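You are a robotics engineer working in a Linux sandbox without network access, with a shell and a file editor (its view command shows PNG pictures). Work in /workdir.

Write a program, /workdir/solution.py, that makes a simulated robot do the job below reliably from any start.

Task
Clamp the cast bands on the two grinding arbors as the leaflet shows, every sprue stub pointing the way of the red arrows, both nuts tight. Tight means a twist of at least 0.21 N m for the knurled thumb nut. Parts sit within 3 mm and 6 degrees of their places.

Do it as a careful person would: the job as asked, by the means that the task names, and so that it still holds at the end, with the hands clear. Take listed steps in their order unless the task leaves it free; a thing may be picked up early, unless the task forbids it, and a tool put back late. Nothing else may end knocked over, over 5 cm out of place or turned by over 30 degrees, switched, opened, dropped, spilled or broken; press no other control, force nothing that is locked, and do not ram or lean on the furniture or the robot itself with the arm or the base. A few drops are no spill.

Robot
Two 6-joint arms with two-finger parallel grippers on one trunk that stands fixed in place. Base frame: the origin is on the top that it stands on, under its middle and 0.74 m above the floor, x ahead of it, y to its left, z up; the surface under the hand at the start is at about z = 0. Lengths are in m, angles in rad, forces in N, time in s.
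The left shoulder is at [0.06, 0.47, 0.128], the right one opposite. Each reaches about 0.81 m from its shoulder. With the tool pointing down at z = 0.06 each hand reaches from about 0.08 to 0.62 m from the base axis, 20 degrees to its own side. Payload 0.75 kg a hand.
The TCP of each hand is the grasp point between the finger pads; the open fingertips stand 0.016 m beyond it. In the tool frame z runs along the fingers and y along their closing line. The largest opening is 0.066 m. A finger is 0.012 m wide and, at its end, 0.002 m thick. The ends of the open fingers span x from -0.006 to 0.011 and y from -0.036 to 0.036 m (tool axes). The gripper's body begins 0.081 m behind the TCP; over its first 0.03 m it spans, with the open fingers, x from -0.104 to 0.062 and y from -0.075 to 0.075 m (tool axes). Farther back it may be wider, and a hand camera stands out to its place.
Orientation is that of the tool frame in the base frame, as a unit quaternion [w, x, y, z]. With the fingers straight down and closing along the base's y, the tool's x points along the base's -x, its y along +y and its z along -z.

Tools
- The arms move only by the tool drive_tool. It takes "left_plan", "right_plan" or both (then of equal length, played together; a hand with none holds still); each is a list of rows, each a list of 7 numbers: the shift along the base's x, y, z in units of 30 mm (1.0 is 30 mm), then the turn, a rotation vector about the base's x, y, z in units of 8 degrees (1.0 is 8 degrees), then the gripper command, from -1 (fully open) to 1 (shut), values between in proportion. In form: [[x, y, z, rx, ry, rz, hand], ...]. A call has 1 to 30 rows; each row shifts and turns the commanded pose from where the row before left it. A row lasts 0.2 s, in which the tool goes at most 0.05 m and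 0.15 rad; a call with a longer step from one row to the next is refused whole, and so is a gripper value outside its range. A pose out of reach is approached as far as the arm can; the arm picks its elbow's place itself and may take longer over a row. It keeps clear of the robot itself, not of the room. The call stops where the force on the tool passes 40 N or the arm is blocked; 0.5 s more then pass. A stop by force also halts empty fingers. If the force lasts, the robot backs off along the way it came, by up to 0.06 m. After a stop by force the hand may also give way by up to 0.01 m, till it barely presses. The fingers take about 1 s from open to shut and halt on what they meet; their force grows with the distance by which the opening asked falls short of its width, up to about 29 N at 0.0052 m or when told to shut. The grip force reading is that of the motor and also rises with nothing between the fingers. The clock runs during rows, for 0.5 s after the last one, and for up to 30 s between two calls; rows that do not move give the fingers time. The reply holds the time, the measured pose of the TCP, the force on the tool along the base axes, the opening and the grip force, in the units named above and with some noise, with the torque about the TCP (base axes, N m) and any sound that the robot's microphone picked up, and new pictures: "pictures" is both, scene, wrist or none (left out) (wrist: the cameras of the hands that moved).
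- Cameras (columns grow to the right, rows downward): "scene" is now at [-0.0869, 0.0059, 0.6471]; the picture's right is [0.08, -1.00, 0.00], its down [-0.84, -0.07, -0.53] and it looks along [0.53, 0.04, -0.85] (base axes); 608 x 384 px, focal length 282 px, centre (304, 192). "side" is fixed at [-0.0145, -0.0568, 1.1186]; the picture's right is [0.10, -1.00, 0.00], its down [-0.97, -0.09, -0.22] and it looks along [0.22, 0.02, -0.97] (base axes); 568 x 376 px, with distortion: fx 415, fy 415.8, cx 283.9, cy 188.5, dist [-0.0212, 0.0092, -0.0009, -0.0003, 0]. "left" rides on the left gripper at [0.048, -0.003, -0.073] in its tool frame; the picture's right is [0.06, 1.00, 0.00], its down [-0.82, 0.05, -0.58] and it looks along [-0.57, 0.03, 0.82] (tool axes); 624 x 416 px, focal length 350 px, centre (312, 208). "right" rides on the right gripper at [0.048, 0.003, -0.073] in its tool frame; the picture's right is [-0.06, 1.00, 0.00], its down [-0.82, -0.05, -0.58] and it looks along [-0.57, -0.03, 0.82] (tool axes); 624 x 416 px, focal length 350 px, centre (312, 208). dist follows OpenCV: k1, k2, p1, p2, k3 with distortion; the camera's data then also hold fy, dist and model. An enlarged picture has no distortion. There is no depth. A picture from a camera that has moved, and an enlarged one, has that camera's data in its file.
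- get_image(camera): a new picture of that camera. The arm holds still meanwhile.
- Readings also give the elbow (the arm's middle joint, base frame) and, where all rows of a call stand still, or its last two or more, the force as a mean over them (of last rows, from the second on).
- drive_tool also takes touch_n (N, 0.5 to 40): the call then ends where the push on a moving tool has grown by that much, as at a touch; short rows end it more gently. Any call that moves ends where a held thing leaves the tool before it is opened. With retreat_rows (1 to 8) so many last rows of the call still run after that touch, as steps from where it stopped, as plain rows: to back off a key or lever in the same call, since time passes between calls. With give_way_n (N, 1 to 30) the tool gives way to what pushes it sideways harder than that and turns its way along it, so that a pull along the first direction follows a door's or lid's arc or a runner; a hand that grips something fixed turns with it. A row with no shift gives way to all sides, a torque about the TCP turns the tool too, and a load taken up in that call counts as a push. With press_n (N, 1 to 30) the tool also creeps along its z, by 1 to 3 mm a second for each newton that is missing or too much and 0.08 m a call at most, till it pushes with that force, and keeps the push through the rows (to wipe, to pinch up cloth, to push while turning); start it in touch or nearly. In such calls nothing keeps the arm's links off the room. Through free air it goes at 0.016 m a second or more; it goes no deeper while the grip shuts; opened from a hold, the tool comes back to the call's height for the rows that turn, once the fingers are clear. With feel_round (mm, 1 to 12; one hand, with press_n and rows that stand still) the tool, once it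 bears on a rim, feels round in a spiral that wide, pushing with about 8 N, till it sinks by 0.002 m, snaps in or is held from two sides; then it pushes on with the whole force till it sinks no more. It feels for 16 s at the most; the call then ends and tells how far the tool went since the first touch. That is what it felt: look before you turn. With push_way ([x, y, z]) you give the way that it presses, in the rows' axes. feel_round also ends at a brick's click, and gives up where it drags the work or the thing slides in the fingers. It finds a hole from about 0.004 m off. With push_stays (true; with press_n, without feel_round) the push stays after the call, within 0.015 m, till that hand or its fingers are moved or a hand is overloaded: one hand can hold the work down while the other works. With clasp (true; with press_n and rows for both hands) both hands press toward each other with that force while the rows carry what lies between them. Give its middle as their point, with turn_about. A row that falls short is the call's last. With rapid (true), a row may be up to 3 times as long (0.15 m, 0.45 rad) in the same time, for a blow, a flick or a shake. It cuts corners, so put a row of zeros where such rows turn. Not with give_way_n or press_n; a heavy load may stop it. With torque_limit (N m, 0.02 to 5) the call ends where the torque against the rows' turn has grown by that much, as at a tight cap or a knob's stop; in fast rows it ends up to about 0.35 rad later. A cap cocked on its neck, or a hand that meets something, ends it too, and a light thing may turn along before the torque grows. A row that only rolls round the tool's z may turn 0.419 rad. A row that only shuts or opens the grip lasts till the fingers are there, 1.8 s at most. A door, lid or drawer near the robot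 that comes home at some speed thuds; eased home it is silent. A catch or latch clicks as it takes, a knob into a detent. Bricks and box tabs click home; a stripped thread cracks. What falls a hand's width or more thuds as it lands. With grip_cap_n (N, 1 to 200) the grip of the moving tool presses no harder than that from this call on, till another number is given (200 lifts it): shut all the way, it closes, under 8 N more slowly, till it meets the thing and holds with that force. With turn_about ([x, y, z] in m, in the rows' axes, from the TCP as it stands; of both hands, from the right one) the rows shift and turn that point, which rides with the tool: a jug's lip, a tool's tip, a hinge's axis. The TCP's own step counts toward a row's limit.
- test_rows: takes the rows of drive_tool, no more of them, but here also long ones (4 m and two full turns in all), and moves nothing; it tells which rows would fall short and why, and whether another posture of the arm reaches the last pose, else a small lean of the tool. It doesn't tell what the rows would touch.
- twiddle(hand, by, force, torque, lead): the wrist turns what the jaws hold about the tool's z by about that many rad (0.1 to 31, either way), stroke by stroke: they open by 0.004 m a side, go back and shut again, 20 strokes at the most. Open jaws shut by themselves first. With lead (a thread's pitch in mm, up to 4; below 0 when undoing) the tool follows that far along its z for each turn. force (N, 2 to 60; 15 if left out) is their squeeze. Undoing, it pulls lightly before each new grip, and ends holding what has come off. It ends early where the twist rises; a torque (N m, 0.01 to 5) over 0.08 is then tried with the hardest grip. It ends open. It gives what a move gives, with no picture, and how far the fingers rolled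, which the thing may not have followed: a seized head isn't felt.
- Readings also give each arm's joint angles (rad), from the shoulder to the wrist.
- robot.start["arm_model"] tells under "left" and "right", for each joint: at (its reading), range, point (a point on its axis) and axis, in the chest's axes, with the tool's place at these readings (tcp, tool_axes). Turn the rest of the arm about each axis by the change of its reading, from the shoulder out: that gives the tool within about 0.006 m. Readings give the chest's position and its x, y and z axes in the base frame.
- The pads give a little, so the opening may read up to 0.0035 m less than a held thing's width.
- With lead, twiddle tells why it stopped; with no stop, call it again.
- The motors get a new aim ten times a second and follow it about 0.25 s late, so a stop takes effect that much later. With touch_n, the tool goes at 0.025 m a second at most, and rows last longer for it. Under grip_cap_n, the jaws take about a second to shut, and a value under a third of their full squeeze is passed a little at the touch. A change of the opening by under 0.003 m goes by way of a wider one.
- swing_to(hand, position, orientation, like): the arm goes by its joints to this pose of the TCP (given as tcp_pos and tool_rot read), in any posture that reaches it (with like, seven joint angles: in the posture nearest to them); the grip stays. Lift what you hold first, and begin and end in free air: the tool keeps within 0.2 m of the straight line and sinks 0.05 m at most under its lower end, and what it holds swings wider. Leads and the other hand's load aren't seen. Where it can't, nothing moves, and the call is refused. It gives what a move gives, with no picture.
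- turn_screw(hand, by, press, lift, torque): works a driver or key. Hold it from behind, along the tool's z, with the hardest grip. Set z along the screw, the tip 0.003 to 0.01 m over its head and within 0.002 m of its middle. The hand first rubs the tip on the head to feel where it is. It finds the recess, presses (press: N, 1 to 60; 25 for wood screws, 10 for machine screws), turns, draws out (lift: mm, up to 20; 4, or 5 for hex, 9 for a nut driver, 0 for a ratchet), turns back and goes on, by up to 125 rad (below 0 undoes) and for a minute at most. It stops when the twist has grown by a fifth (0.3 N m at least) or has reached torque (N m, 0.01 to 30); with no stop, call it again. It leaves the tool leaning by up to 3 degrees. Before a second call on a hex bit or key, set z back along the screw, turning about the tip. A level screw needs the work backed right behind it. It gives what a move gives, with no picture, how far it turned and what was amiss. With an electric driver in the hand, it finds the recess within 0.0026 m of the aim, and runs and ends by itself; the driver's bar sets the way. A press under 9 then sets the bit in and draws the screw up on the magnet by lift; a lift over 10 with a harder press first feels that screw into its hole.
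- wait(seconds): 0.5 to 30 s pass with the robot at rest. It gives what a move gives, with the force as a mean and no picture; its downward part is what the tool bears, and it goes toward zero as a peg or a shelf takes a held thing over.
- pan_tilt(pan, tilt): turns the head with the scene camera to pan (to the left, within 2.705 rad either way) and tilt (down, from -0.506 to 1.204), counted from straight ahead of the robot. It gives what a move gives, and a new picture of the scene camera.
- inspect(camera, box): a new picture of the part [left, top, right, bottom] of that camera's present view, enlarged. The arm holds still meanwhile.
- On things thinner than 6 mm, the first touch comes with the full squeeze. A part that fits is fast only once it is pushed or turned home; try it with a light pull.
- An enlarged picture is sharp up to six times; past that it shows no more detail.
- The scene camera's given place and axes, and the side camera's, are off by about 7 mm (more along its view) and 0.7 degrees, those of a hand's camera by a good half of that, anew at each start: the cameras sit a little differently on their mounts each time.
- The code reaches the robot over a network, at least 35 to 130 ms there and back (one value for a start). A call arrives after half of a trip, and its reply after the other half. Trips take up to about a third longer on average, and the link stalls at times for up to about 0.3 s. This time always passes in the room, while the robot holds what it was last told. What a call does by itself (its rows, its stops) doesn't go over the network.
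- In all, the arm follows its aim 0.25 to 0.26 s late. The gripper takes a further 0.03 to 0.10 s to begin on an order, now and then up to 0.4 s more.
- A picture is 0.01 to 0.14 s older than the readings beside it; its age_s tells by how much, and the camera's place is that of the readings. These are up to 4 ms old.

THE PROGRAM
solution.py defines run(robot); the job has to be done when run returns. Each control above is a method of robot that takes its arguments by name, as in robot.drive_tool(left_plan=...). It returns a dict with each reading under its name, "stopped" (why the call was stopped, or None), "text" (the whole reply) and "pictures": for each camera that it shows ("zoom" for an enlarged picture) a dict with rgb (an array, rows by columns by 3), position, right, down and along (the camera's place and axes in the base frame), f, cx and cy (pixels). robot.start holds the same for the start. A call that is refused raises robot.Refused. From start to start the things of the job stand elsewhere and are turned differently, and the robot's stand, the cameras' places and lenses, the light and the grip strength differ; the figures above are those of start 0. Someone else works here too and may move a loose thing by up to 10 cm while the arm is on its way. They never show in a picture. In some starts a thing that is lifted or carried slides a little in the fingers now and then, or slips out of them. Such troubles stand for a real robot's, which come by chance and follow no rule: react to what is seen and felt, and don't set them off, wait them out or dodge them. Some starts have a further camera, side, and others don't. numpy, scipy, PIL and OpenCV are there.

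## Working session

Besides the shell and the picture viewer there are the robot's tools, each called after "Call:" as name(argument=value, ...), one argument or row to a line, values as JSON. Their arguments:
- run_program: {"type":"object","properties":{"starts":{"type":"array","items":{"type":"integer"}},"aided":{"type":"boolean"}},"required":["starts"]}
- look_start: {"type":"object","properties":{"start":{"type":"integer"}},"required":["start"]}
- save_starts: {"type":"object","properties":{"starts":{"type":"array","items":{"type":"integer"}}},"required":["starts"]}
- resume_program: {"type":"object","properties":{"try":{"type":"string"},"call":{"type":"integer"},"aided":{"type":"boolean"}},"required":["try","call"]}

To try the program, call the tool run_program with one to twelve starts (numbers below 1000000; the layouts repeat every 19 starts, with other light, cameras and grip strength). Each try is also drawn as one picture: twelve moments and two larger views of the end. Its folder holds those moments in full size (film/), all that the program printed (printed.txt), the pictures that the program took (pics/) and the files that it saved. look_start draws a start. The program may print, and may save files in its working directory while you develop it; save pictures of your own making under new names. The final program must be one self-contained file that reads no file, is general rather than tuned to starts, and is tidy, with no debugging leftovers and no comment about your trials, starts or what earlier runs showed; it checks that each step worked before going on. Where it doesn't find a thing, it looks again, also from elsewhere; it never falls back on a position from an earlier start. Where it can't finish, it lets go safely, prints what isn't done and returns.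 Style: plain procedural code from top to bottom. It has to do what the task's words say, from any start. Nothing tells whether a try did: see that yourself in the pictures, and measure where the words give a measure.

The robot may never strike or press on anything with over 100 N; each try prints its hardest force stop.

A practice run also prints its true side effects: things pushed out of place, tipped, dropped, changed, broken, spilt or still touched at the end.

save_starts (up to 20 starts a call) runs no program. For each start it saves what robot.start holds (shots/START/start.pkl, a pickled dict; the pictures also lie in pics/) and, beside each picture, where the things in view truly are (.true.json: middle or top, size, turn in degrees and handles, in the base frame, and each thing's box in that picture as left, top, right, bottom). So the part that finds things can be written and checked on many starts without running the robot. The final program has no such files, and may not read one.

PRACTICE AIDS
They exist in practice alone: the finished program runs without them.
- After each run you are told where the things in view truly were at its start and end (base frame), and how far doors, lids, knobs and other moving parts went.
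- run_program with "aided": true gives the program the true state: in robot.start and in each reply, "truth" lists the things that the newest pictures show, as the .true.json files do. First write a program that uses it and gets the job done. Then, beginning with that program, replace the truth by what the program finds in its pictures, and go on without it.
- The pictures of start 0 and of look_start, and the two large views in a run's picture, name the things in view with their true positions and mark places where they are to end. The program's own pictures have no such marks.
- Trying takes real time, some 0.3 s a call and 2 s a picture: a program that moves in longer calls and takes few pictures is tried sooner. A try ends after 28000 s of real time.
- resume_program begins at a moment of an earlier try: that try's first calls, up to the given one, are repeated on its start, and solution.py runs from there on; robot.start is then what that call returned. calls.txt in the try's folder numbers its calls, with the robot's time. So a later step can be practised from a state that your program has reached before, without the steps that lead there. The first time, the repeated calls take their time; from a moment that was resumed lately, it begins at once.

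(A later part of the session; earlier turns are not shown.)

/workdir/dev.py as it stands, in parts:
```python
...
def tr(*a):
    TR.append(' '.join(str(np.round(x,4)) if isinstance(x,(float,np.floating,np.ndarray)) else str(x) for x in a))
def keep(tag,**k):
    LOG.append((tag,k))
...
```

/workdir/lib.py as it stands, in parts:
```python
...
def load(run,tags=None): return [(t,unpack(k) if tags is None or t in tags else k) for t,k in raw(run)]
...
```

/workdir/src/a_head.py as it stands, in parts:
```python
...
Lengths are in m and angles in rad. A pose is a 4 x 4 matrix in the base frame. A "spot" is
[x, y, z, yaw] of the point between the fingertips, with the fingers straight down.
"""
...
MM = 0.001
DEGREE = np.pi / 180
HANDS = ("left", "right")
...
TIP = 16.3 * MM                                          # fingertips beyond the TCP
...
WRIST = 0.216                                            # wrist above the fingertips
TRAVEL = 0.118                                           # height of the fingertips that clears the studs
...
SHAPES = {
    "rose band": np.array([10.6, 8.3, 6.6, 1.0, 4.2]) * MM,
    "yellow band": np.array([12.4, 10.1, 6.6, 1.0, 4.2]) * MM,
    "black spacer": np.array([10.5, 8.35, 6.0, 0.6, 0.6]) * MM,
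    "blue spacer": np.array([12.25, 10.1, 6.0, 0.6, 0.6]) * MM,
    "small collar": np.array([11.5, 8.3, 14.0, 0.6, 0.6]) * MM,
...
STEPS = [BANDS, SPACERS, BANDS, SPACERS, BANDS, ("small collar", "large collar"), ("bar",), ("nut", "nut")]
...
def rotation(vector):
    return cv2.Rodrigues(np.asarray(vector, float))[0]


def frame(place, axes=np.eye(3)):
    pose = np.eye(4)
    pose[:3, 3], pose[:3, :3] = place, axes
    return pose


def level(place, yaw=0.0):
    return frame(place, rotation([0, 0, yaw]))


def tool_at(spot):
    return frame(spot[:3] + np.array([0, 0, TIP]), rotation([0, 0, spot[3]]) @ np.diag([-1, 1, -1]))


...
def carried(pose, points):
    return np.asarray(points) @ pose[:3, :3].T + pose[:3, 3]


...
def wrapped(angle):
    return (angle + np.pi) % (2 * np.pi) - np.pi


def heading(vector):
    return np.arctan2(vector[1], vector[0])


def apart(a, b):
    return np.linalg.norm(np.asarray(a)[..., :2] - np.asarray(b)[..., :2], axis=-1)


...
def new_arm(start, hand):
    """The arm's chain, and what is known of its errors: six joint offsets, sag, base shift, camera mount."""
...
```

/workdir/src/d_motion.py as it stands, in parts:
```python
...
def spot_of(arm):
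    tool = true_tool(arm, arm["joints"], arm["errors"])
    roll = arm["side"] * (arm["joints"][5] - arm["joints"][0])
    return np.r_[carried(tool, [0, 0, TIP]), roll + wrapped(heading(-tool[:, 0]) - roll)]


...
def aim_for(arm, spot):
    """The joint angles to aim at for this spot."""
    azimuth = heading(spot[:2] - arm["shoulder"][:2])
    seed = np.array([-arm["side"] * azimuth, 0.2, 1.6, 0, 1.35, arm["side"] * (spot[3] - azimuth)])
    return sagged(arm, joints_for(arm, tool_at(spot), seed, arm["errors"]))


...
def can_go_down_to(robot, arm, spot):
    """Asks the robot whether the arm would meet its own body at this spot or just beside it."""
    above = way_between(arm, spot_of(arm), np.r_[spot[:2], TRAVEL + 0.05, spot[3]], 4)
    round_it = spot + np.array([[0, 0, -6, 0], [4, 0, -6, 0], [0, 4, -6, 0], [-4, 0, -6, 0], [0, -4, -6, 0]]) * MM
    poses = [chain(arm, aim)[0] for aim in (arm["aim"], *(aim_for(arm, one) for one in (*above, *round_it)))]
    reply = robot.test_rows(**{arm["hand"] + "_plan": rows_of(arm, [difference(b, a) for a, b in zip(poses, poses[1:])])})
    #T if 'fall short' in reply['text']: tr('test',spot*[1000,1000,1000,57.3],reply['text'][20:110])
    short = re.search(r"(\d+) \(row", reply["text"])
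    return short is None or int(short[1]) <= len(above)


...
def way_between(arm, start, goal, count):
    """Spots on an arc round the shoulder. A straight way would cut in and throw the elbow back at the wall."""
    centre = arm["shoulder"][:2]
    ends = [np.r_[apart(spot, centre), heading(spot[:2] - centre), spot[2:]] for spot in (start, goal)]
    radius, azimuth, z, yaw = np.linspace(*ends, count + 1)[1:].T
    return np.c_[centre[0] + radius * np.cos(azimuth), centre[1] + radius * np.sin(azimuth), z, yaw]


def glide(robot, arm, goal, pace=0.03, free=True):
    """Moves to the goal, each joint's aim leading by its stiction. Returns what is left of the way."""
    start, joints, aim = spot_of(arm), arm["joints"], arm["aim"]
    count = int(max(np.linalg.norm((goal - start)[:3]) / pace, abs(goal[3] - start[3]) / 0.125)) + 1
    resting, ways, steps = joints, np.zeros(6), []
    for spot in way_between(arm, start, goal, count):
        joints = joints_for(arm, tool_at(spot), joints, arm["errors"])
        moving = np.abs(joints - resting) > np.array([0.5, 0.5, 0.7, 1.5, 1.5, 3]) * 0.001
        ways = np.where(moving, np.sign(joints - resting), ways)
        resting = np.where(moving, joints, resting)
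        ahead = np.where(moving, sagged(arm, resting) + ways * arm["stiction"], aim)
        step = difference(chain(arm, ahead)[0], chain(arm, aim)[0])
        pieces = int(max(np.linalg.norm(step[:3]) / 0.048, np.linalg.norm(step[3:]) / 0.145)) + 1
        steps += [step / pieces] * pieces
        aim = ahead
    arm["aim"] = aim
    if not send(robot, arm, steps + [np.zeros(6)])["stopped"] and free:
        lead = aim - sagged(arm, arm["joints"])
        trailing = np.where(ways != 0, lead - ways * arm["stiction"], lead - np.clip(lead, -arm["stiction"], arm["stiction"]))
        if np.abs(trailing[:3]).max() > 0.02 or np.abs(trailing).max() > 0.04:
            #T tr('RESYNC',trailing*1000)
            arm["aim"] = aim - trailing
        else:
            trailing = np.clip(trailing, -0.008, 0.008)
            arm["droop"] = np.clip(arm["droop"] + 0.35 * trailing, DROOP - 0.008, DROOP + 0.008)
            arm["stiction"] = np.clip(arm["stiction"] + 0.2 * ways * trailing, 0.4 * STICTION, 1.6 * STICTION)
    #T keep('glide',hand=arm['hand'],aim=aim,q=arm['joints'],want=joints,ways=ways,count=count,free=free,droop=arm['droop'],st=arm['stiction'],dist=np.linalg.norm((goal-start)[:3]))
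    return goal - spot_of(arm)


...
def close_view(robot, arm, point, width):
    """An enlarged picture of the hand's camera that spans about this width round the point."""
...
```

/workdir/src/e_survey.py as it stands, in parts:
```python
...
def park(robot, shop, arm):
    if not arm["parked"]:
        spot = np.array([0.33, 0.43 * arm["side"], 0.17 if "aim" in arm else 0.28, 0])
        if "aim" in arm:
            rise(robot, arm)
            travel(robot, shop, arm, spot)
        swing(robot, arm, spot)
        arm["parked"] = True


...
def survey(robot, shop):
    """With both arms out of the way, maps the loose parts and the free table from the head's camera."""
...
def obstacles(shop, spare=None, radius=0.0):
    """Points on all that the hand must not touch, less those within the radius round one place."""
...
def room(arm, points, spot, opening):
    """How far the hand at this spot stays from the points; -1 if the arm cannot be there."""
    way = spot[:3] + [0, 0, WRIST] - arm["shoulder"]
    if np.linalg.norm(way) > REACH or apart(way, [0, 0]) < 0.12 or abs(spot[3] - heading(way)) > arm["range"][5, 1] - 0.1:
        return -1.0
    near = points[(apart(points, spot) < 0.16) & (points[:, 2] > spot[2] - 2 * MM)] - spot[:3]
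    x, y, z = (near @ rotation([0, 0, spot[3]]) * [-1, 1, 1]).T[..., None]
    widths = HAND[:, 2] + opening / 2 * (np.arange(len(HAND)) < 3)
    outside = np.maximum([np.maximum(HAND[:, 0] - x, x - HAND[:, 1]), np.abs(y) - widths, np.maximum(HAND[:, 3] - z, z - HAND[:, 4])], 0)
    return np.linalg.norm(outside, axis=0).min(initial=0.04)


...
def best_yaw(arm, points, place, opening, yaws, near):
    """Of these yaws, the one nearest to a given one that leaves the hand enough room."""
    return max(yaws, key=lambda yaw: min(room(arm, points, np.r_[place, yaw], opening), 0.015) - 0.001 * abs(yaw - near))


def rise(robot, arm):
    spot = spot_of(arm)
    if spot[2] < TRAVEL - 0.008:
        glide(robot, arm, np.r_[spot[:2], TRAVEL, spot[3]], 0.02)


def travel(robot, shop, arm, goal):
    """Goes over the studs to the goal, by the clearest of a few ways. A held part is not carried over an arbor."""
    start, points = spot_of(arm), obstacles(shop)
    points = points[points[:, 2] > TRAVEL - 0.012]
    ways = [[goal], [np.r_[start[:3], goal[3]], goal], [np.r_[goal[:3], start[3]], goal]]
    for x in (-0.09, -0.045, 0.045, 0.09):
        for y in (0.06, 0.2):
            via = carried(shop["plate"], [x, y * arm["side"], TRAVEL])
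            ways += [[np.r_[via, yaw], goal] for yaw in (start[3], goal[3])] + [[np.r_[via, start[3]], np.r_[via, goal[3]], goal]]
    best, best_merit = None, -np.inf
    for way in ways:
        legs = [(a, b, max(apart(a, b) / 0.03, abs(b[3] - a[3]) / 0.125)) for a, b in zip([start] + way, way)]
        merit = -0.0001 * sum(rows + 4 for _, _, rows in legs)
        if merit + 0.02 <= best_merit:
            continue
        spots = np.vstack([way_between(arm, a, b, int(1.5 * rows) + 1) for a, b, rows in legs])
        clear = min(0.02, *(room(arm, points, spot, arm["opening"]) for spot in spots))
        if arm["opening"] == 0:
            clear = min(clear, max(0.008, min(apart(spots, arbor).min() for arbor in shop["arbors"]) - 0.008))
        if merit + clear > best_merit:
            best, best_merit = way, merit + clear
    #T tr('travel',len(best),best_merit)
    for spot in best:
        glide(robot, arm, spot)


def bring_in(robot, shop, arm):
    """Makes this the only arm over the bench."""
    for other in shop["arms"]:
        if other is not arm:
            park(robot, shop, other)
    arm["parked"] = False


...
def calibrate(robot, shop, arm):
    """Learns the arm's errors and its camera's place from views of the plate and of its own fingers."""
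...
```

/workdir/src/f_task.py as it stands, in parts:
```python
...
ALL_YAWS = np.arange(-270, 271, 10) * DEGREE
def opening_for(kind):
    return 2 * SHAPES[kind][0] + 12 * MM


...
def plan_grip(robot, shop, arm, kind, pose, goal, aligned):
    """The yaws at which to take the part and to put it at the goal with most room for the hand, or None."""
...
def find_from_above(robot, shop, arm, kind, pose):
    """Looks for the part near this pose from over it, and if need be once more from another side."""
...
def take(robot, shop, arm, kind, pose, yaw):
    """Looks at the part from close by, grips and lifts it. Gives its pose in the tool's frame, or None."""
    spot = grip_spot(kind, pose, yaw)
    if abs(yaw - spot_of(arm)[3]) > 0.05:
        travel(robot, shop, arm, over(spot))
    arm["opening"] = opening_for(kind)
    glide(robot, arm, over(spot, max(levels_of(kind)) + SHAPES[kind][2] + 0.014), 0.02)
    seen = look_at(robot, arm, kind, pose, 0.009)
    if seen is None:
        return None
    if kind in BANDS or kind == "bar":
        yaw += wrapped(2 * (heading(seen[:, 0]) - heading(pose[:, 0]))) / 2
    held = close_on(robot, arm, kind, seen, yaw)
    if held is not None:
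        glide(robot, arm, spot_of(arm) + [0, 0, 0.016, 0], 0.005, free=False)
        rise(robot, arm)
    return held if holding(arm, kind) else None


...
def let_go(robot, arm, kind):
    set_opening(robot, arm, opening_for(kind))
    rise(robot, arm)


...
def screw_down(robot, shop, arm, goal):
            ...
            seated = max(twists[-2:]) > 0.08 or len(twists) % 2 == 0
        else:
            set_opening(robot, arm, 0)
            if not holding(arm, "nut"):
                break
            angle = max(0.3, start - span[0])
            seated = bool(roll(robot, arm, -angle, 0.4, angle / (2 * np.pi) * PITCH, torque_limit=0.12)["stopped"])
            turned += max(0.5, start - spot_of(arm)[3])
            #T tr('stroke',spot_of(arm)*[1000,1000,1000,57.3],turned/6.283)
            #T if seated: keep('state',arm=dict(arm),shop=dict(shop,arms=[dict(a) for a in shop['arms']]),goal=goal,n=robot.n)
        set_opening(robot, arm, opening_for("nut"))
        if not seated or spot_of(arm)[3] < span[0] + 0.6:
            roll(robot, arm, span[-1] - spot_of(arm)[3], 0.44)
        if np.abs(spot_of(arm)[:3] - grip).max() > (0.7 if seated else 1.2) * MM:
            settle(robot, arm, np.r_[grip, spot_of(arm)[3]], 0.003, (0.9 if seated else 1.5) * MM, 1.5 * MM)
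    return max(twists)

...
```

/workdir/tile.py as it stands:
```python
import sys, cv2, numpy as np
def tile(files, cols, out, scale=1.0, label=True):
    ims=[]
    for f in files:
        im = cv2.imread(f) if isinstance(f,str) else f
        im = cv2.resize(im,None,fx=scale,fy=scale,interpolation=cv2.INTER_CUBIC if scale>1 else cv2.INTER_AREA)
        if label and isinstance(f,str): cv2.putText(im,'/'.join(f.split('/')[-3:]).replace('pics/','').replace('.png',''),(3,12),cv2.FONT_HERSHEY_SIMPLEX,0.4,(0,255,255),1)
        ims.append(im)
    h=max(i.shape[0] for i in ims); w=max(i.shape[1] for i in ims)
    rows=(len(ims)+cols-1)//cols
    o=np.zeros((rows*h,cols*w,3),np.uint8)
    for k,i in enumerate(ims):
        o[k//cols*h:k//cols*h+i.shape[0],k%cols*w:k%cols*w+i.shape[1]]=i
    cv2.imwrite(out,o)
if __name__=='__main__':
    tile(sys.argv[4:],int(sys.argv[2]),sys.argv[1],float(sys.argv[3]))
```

View /workdir/v/a.png

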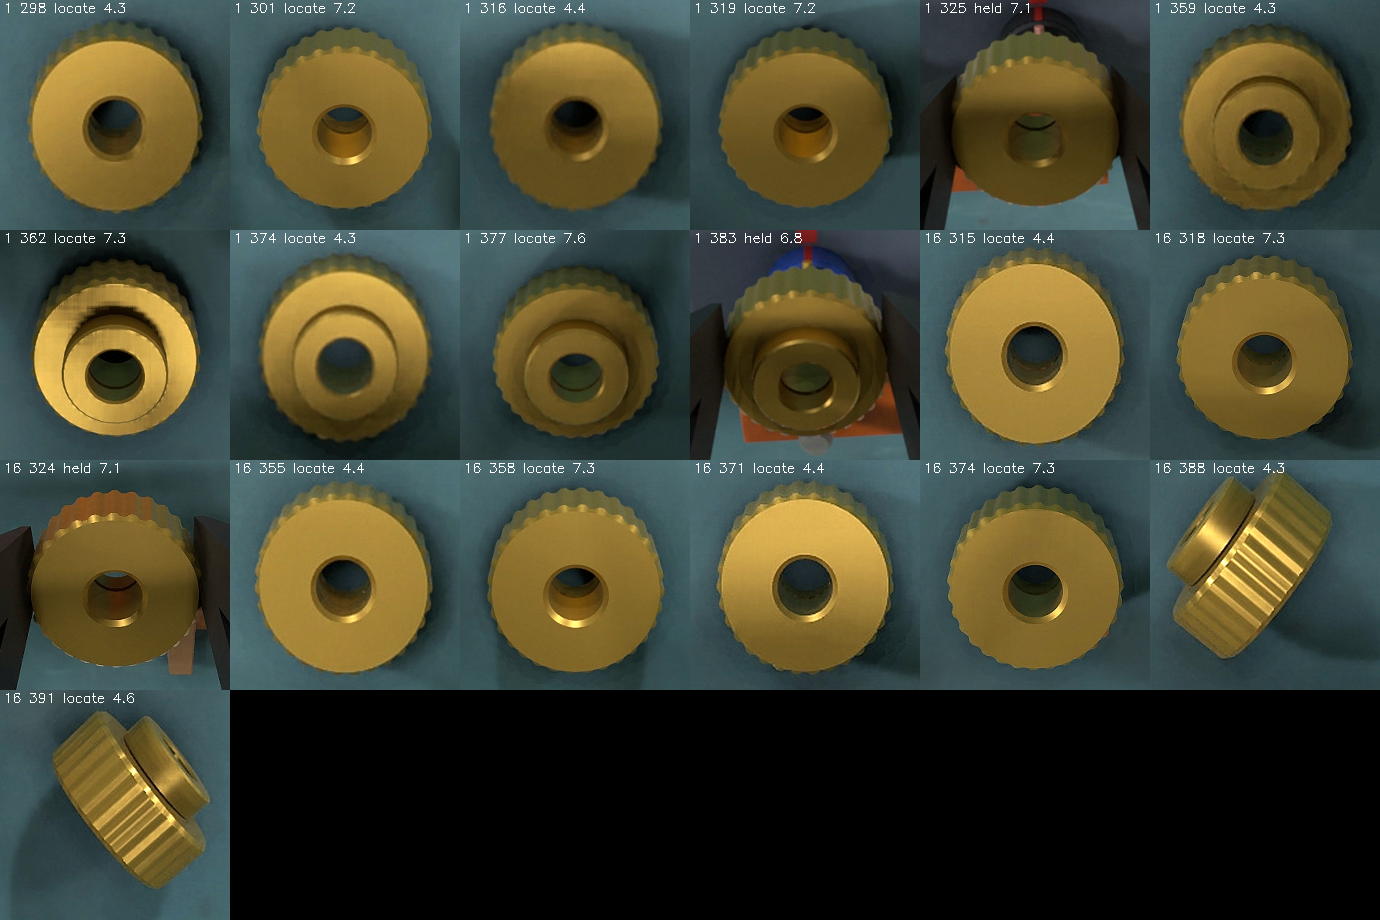

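```bash
cd /workdir && cp -r src src_v1 && python3 - <<'E'
from lib import *
st=pickle.load(open('shots/0/start.pkl','rb'))
a=new_arm(st,'left');print(a['range'],a['axes'],a['points'])
import json
print(json.load(open(glob.glob('shots/0/pics/*scene.true.json')[0]))['things'][:2])
E
grep -n "np.r_\[" src/[def]_*.py | cut -c1-170
```

```text
[[-3.0543  3.0543]
 [-1.8151  1.2217]
 [ 0.0349  3.1067]
 [-3.0543  3.0543]
 [-1.8326  2.1991]
 [-3.0543  3.0543]] [[ 0.      0.     -1.    ]
 [ 0.2618  0.9651  0.    ]
 [ 0.2618  0.9651  0.    ]
 [-0.9628  0.2612 -0.0687]
 [ 0.2618  0.9651  0.0004]
 [ 0.0194 -0.0056  0.9998]] [[0.0599 0.4698 0.0799]
 [0.0599 0.4698 0.1279]
 [0.1005 0.4588 0.4309]
 [0.2931 0.4065 0.4446]
 [0.3894 0.3804 0.4515]
 [0.3873 0.381  0.3468]]
[{'name': 'cast rose gold band', 'centre': [0.169, 0.377, 0.024], 'size': [0.026, 0.021, 0.006], 'yaw': -57.0, 'tilt': 0, 'foot_top_z': [0.021, 0.028], 'box': [161, 232, 171, 241]}, {'name': 'blue spacer', 'centre': [0.161, 0.324, 0.024], 'size': [0.025, 0.024, 0.006], 'yaw': 150.0, 'tilt': 0, 'foot_top_z': [0.021, 0.027], 'box': [181, 235, 192, 246]}]
src/d_motion.py:12:    return np.r_[carried(tool, [0, 0, TIP]), roll + wrapped(heading(-tool[:, 0]) - roll)]
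src/d_motion.py:46:    above = way_between(arm, spot_of(arm), np.r_[spot[:2], TRAVEL + 0.05, spot[3]], 4)
src/d_motion.py:68:    ends = [np.r_[apart(spot, centre), heading(spot[:2] - centre), spot[2:]] for spot in (start, goal)]
src/d_motion.py:122:    step = np.r_[pose[:3, 2] * sink, -pose[:3, 2] * angle]
src/d_motion.py:134:    box = np.round(np.r_[middle - size / power / 2, middle + size / power / 2]).astype(int)
src/e_survey.py:155:    return max(yaws, key=lambda yaw: min(room(arm, points, np.r_[place, yaw], opening), 0.015) - 0.001 * abs(yaw - near))
src/e_survey.py:161:        glide(robot, arm, np.r_[spot[:2], TRAVEL, spot[3]], 0.02)
src/e_survey.py:168:    ways = [[goal], [np.r_[start[:3], goal[3]], goal], [np.r_[goal[:3], start[3]], goal]]
src/e_survey.py:172:            ways += [[np.r_[via, yaw], goal] for yaw in (start[3], goal[3])] + [[np.r_[via, start[3]], np.r_[via, goal[3]], goal]]
src/e_survey.py:207:            if room(arm, points, np.r_[place, TRAVEL, yaw], arm["opening"]) > 0.01:
src/e_survey.py:208:                travel(robot, shop, arm, np.r_[place, TRAVEL, yaw])
src/e_survey.py:222:            spot = np.r_[carried(plate, [x, y * arm["side"], z]), heading(plate[:, 0]) + arm["side"] * yaw * DEGREE]
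src/f_task.py:14:    return np.r_[pose[:3, 3] + [off * np.cos(yaw), off * np.sin(yaw), height], yaw]
src/f_task.py:18:    return np.r_[spot[:2], z, spot[3]]
src/f_task.py:83:        yaw = best_yaw(arm, points[points[:, 2] > 0.04], np.r_[pose[:2, 3], 0.04], opening_for(kind), yaws, spot_of(arm)[3])
src/f_task.py:84:        if room(arm, points, np.r_[pose[:2, 3], TRAVEL, yaw], arm["opening"]) < 3 * MM:
src/f_task.py:86:        travel(robot, shop, arm, np.r_[pose[:2, 3], TRAVEL, yaw])
src/f_task.py:153:    return np.r_[[*goal[:2, 3], z] - (tool_at(np.array([0, 0, 0, yaw])) @ held)[:3, 3], yaw]
src/f_task.py:180:    beside = [np.r_[carried(square, [x, 0, 0])[:2], TRAVEL, yaw] for x in (-0.035, 0.035)]
src/f_task.py:217:    travel(robot, shop, arm, np.r_[place, TRAVEL, spot_of(arm)[3] if kind == "bar" else facing])
src/f_task.py:263:    grip = np.r_[goal[:2, 3], THREAD_START]
src/f_task.py:264:    clear = np.array([room(arm, points, np.r_[grip, yaw], opening_for("nut")) > 0.012 for yaw in ALL_YAWS])
src/f_task.py:289:            settle(robot, arm, np.r_[grip, spot_of(arm)[3]], 0.003, (0.9 if seated else 1.5) * MM, 1.5 * MM)
```

```bash
cd /workdir && python3 - <<'E'
import re
def sub(f,pairs):
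    s=open(f).read()
    for a,b in pairs:
        assert s.count(a)>=1,(f,a)
        s=s.replace(a,b)
    open(f,'w').write(s)
sub('src/a_head.py',[
('''[x, y, z, yaw] of the point between the fingertips, with the fingers straight down.''','''[x, y, z, yaw, lean] of the point between the fingertips. With no lean, the fingers point straight down;
the lean turns the hand about the line along which they close.'''),
('''def tool_at(spot):
    return frame(spot[:3] + np.array([0, 0, TIP]), rotation([0, 0, spot[3]]) @ np.diag([-1, 1, -1]))
''','''def spot_at(place, z, yaw, lean=0.0):
    return np.array([place[0], place[1], z, yaw, lean], float)


def over(spot, z=TRAVEL):
    return spot_at(spot, z, *spot[3:])


def tool_at(spot):
    axes = rotation([0, 0, spot[3]]) @ rotation([0, spot[4], 0]) @ np.diag([-1, 1, -1])
    return frame(spot[:3] - TIP * axes[:, 2], axes)
''')])
sub('src/d_motion.py',[
("roll + wrapped(heading(-tool[:, 0]) - roll)]","roll + wrapped(heading(tool[:, 1]) - np.pi / 2 - roll), np.arcsin(tool[2, 0])]"),
("np.r_[spot[:2], TRAVEL + 0.05, spot[3]], 4)","over(spot, TRAVEL + 0.05), 4)"),
("round_it = spot + np.array([[0, 0, -6, 0], [4, 0, -6, 0], [0, 4, -6, 0], [-4, 0, -6, 0], [0, -4, -6, 0]]) * MM",
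 "round_it = [spot + np.array([x, y, -6, 0, 0]) * MM for x, y in ((0, 0), (4, 0), (0, 4), (-4, 0), (0, -4))]"),
("spot*[1000,1000,1000,57.3]","spot*[1000,1000,1000,57.3,57.3]"),
('''    radius, azimuth, z, yaw = np.linspace(*ends, count + 1)[1:].T
    return np.c_[centre[0] + radius * np.cos(azimuth), centre[1] + radius * np.sin(azimuth), z, yaw]''',
'''    radius, azimuth, z, yaw, lean = np.linspace(*ends, count + 1)[1:].T
    return np.c_[centre[0] + radius * np.cos(azimuth), centre[1] + radius * np.sin(azimuth), z, yaw, lean]'''),
("abs(goal[3] - start[3]) / 0.125)) + 1","np.linalg.norm((goal - start)[3:]) / 0.125)) + 1"),
])
sub('src/e_survey.py',[
('''np.array([0.33, 0.43 * arm["side"], 0.17 if "aim" in arm else 0.28, 0])''','''spot_at([0.33, 0.43 * arm["side"]], 0.17 if "aim" in arm else 0.28, 0)'''),
("room(arm, points, np.r_[place, yaw], opening), 0.015)","room(arm, points, np.r_[place, yaw, 0], opening), 0.015)"),
("np.r_[spot[:2], TRAVEL, spot[3]], 0.02)","over(spot), 0.02)"),
("[np.r_[start[:3], goal[3]], goal], [np.r_[goal[:3], start[3]], goal]]","[np.r_[start[:3], goal[3:]], goal], [np.r_[goal[:3], start[3:]], goal]]"),
('''            via = carried(shop["plate"], [x, y * arm["side"], TRAVEL])
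            ways += [[np.r_[via, yaw], goal] for yaw in (start[3], goal[3])] + [[np.r_[via, start[3]], np.r_[via, goal[3]], goal]]''',
'''            before, after = (spot_at(carried(shop["plate"], [x, y * arm["side"], 0]), TRAVEL, end[3]) for end in (start, goal))
            ways += [[before, goal], [after, goal], [before, after, goal]]'''),
("np.r_[place, TRAVEL, yaw]","spot_at(place, TRAVEL, yaw)"),
('''np.r_[carried(plate, [x, y * arm["side"], z]), heading(plate[:, 0]) + arm["side"] * yaw * DEGREE]''','''spot_at(carried(plate, [x, y * arm["side"], 0]), z, heading(plate[:, 0]) + arm["side"] * yaw * DEGREE)'''),
('''    way = spot[:3] + [0, 0, WRIST] - arm["shoulder"]
''','''    axes = tool_at(spot)[:3, :3]
    way = spot[:3] - WRIST * axes[:, 2] - arm["shoulder"]
'''),
('''    near = points[(apart(points, spot) < 0.16) & (points[:, 2] > spot[2] - 2 * MM)] - spot[:3]
    x, y, z = (near @ rotation([0, 0, spot[3]]) * [-1, 1, 1]).T[..., None]''',
'''    near = points[(apart(points, spot) < 0.16 + 0.2 * abs(spot[4])) & (points[:, 2] > spot[2] - 2 * MM)] - spot[:3]
    x, y, z = (near @ axes * [1, 1, -1]).T[..., None]'''),
])
sub('src/f_task.py',[
("height], yaw]\n\n\ndef over(spot, z=TRAVEL):\n    return np.r_[spot[:2], z, spot[3]]\n","height], yaw, 0]\n"),
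("np.r_[pose[:2, 3], TRAVEL, yaw]","spot_at(pose[:, 3], TRAVEL, yaw)"),
("spot_of(arm) + [0, 0, 0.016, 0]","spot_of(arm) + [0, 0, 0.016, 0, 0]"),
("np.r_[[*goal[:2, 3], z] - (tool_at(np.array([0, 0, 0, yaw])) @ held)[:3, 3], yaw]","np.r_[[*goal[:2, 3], z] - (tool_at([0, 0, 0, yaw, 0]) @ held)[:3, 3], yaw, 0]"),
("np.r_[carried(square, [x, 0, 0])[:2], TRAVEL, yaw]","spot_at(carried(square, [x, 0, 0]), TRAVEL, yaw)"),
("tool_at(np.array([0, 0, 0, yaw]))","tool_at([0, 0, 0, yaw, 0])"),
('''np.r_[place, TRAVEL, spot_of(arm)[3] if kind == "bar" else facing]''','''spot_at(place, TRAVEL, spot_of(arm)[3] if kind == "bar" else facing)'''),
("np.r_[grip, yaw]","np.r_[grip, yaw, 0]"),
("np.r_[grip, spot_of(arm)[3]]","np.r_[grip, spot_of(arm)[3], 0]"),
("spot_of(arm)*[1000,1000,1000,57.3]","spot_of(arm)*[1000,1000,1000,57.3,57.3]"),
])
sub('dev.py',[("[1000,1000,1000,57.3]","[1000,1000,1000,57.3,57.3]")])
E
cat > exp.py <<'E'
def true_of(robot,cam,kind,place):
    r=robot.get_image(camera=cam);return [t for t in r['truth'] if all(w in t['name'] for w in kind.split()) and 'centre' in t]
def run(robot):
    shop = dict(arms=[new_arm(robot.start, hand) for hand in HANDS], needed=[kind for step in STEPS for kind in step], misses=[])
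    shop["bad grips"] = []
    rng=np.random.default_rng(int(robot.start['left_tcp_pos'][0]*1e4))
    survey(robot,shop)
    for arm in shop["arms"]:
        bring_in(robot, shop, arm); calibrate(robot, shop, arm)
    parts=sorted(shop['parts'],key=lambda p:(p['kind'] not in('nut','small collar','large collar','bar'),rng.random()))[:11]
    parts.sort(key=lambda p:p['pose'][1,3])
    for part in parts:
      try:
        kind=part['kind'];shop['parts']=[p for p in shop['parts'] if p is not part];place=part['pose'][:3,3]
        arm=max(shop['arms'],key=lambda a:-apart(a['shoulder'],place));tr('=====',kind,arm['hand'])
        bring_in(robot,shop,arm)
        pose=find_from_above(robot,shop,arm,kind,part['pose'])
        if pose is None: continue
        before=true_of(robot,arm['hand'],kind,place);t0=min(before,key=lambda t:apart(t['centre'],pose[:3,3]));off=carried(pose,[0,0,SHAPES[kind][2]/2])-t0['centre']
        yaws=plan_grip(robot,shop,arm,kind,pose,pose,True)
        if yaws is None: continue
        held=take(robot,shop,arm,kind,pose,yaws[0])
        if held is not None:
            s=spot_of(arm);s[4]=rng.uniform(-0.6,0.6) if kind=='nut' or 'collar' in kind else rng.uniform(-0.3,0.3)
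            if room(arm,obstacles(shop),s,0.03)>0.015: glide(robot,arm,s)
        let_go(robot,arm,kind);glide(robot,arm,spot_at(spot_of(arm),TRAVEL,spot_of(arm)[3]))
        after=true_of(robot,'scene',kind,place)+true_of(robot,arm['hand'],kind,place)
        others=[t for t in before if t is not t0]
        after=[t for t in after if all(apart(t['centre'],o['centre'])>0.004 for o in others)]
        t1=min(after,key=lambda t:apart(t['centre'],t0['centre']));c=np.array(t1['centre'])+off
        tr('DROP',kind,t0['centre'],t1['centre'],t1['tilt'],t1['foot_top_z'])
        points=obstacles(shop,c,0.02);yaws=ALL_YAWS
        for k in range(2):
            yaw=best_yaw(arm,points[points[:,2]>0.04],np.r_[c[:2],0.04],opening_for(kind),yaws,spot_of(arm)[3]);yaws=yaws[np.abs(wrapped(yaws-yaw))>1.2]
            s=spot_at(c+rng.normal(0,0.004,3),TRAVEL,yaw)
            if room(arm,points,s,arm['opening'])<0.005: continue
            travel(robot,shop,arm,s)
            keep('tumbled',view=close_view(robot,arm,c,0.156 if kind=='bar' else 0.092),kind=kind,c=c,t=t1,far=True)
            s=spot_at(c,max(0.042,t1['foot_top_z'][1]+0.016),yaw)
            if k==1 and room(arm,points,s,arm['opening'])>0.005:
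                glide(robot,arm,s,0.02);keep('tumbled',view=close_view(robot,arm,c,0.118 if kind=='bar' else 0.054),kind=kind,c=c,t=t1,far=False);rise(robot,arm)
        shop['parts'].append(dict(kind=kind,pose=level([*c[:2],t1['foot_top_z'][0]]),score=1,worth=1))
      except Exception: tr(traceback.format_exc());let_go(robot,arm,kind)
    survey(robot,shop)
    keep('truth',t=robot.get_image(camera='scene')['truth'],off=off)
    for arm in shop['arms']:
        bring_in(robot,shop,arm);pts=obstacles(shop)
        for place,yaw in (([0.36,0.42*arm['side']],0),([0.36,0.42*arm['side']],1.57),([0.25,0.2*arm['side']],0.5),([0.25,0.2*arm['side']],-2*arm['side'])):
            for lean in (0,0.6,-0.7,0):
                s=spot_at(place,0.125,yaw,lean);q=aim_for(arm,s)
                if room(arm,pts,s,0.04)>0.02 and (q>arm['range'][:,0]+0.05).all() and (q<arm['range'][:,1]-0.05).all():
                    tr('LEAN',s,q);travel(robot,shop,arm,s);glide(robot,arm,s+[0,0,0.02,0,0]);glide(robot,arm,s)
E
cat > build.sh <<'E'
#!/bin/bash
# build.sh exp|dev|final
cd /workdir
case $1 in
 exp) cat src/*.py | sed 's/^\( *\)#T /\1/' > solution.py; cat exp.py dev.py >> solution.py;;
 dev) cat src/*.py | sed 's/^\( *\)#T /\1/' > solution.py; cat dev.py >> solution.py;;
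 final) cat src/*.py | grep -v '^ *#T ' > solution.py;;
esac
python3 -c "import ast;ast.parse(open('solution.py').read())"; python3 -m pyflakes solution.py 2>/dev/null | head; wc -l solution.py
E
./build.sh exp; cat smoke.py | head -40
```

```text
1427 solution.py
from lib import *
import time
L=load('012_start0')
shop=[k['shop'] for t,k in L if t=='shop'][0]; arms=[k['arm'] for t,k in L if t=='cal']; shop['arms']=arms
class R:
    def test_rows(s,**k): print(np.round(list(k.values())[0],2)[[0,3,4,5]]); return dict(text='every row is in reach')
for a in arms: a['aim']=aim_for(a,np.array([0.2,0.2*a['side'],.118,0]));a['joints']=a['aim']-a['droop'];print(spot_of(a))
for p in shop['parts']:
    a=arms[int(p['pose'][1,3]<0)];k=p['kind']
    if k not in('bar','nut','rose band') or a is arms[1] : continue
    t=time.time();y=plan_grip(R(),shop,a,k,p['pose'],shop['plate']@level([0,0.042*(k!='bar'),0.04],np.pi/2 if k=='bar' else np.pi),k in BANDS or k=='bar');print(k,y,time.time()-t)
```

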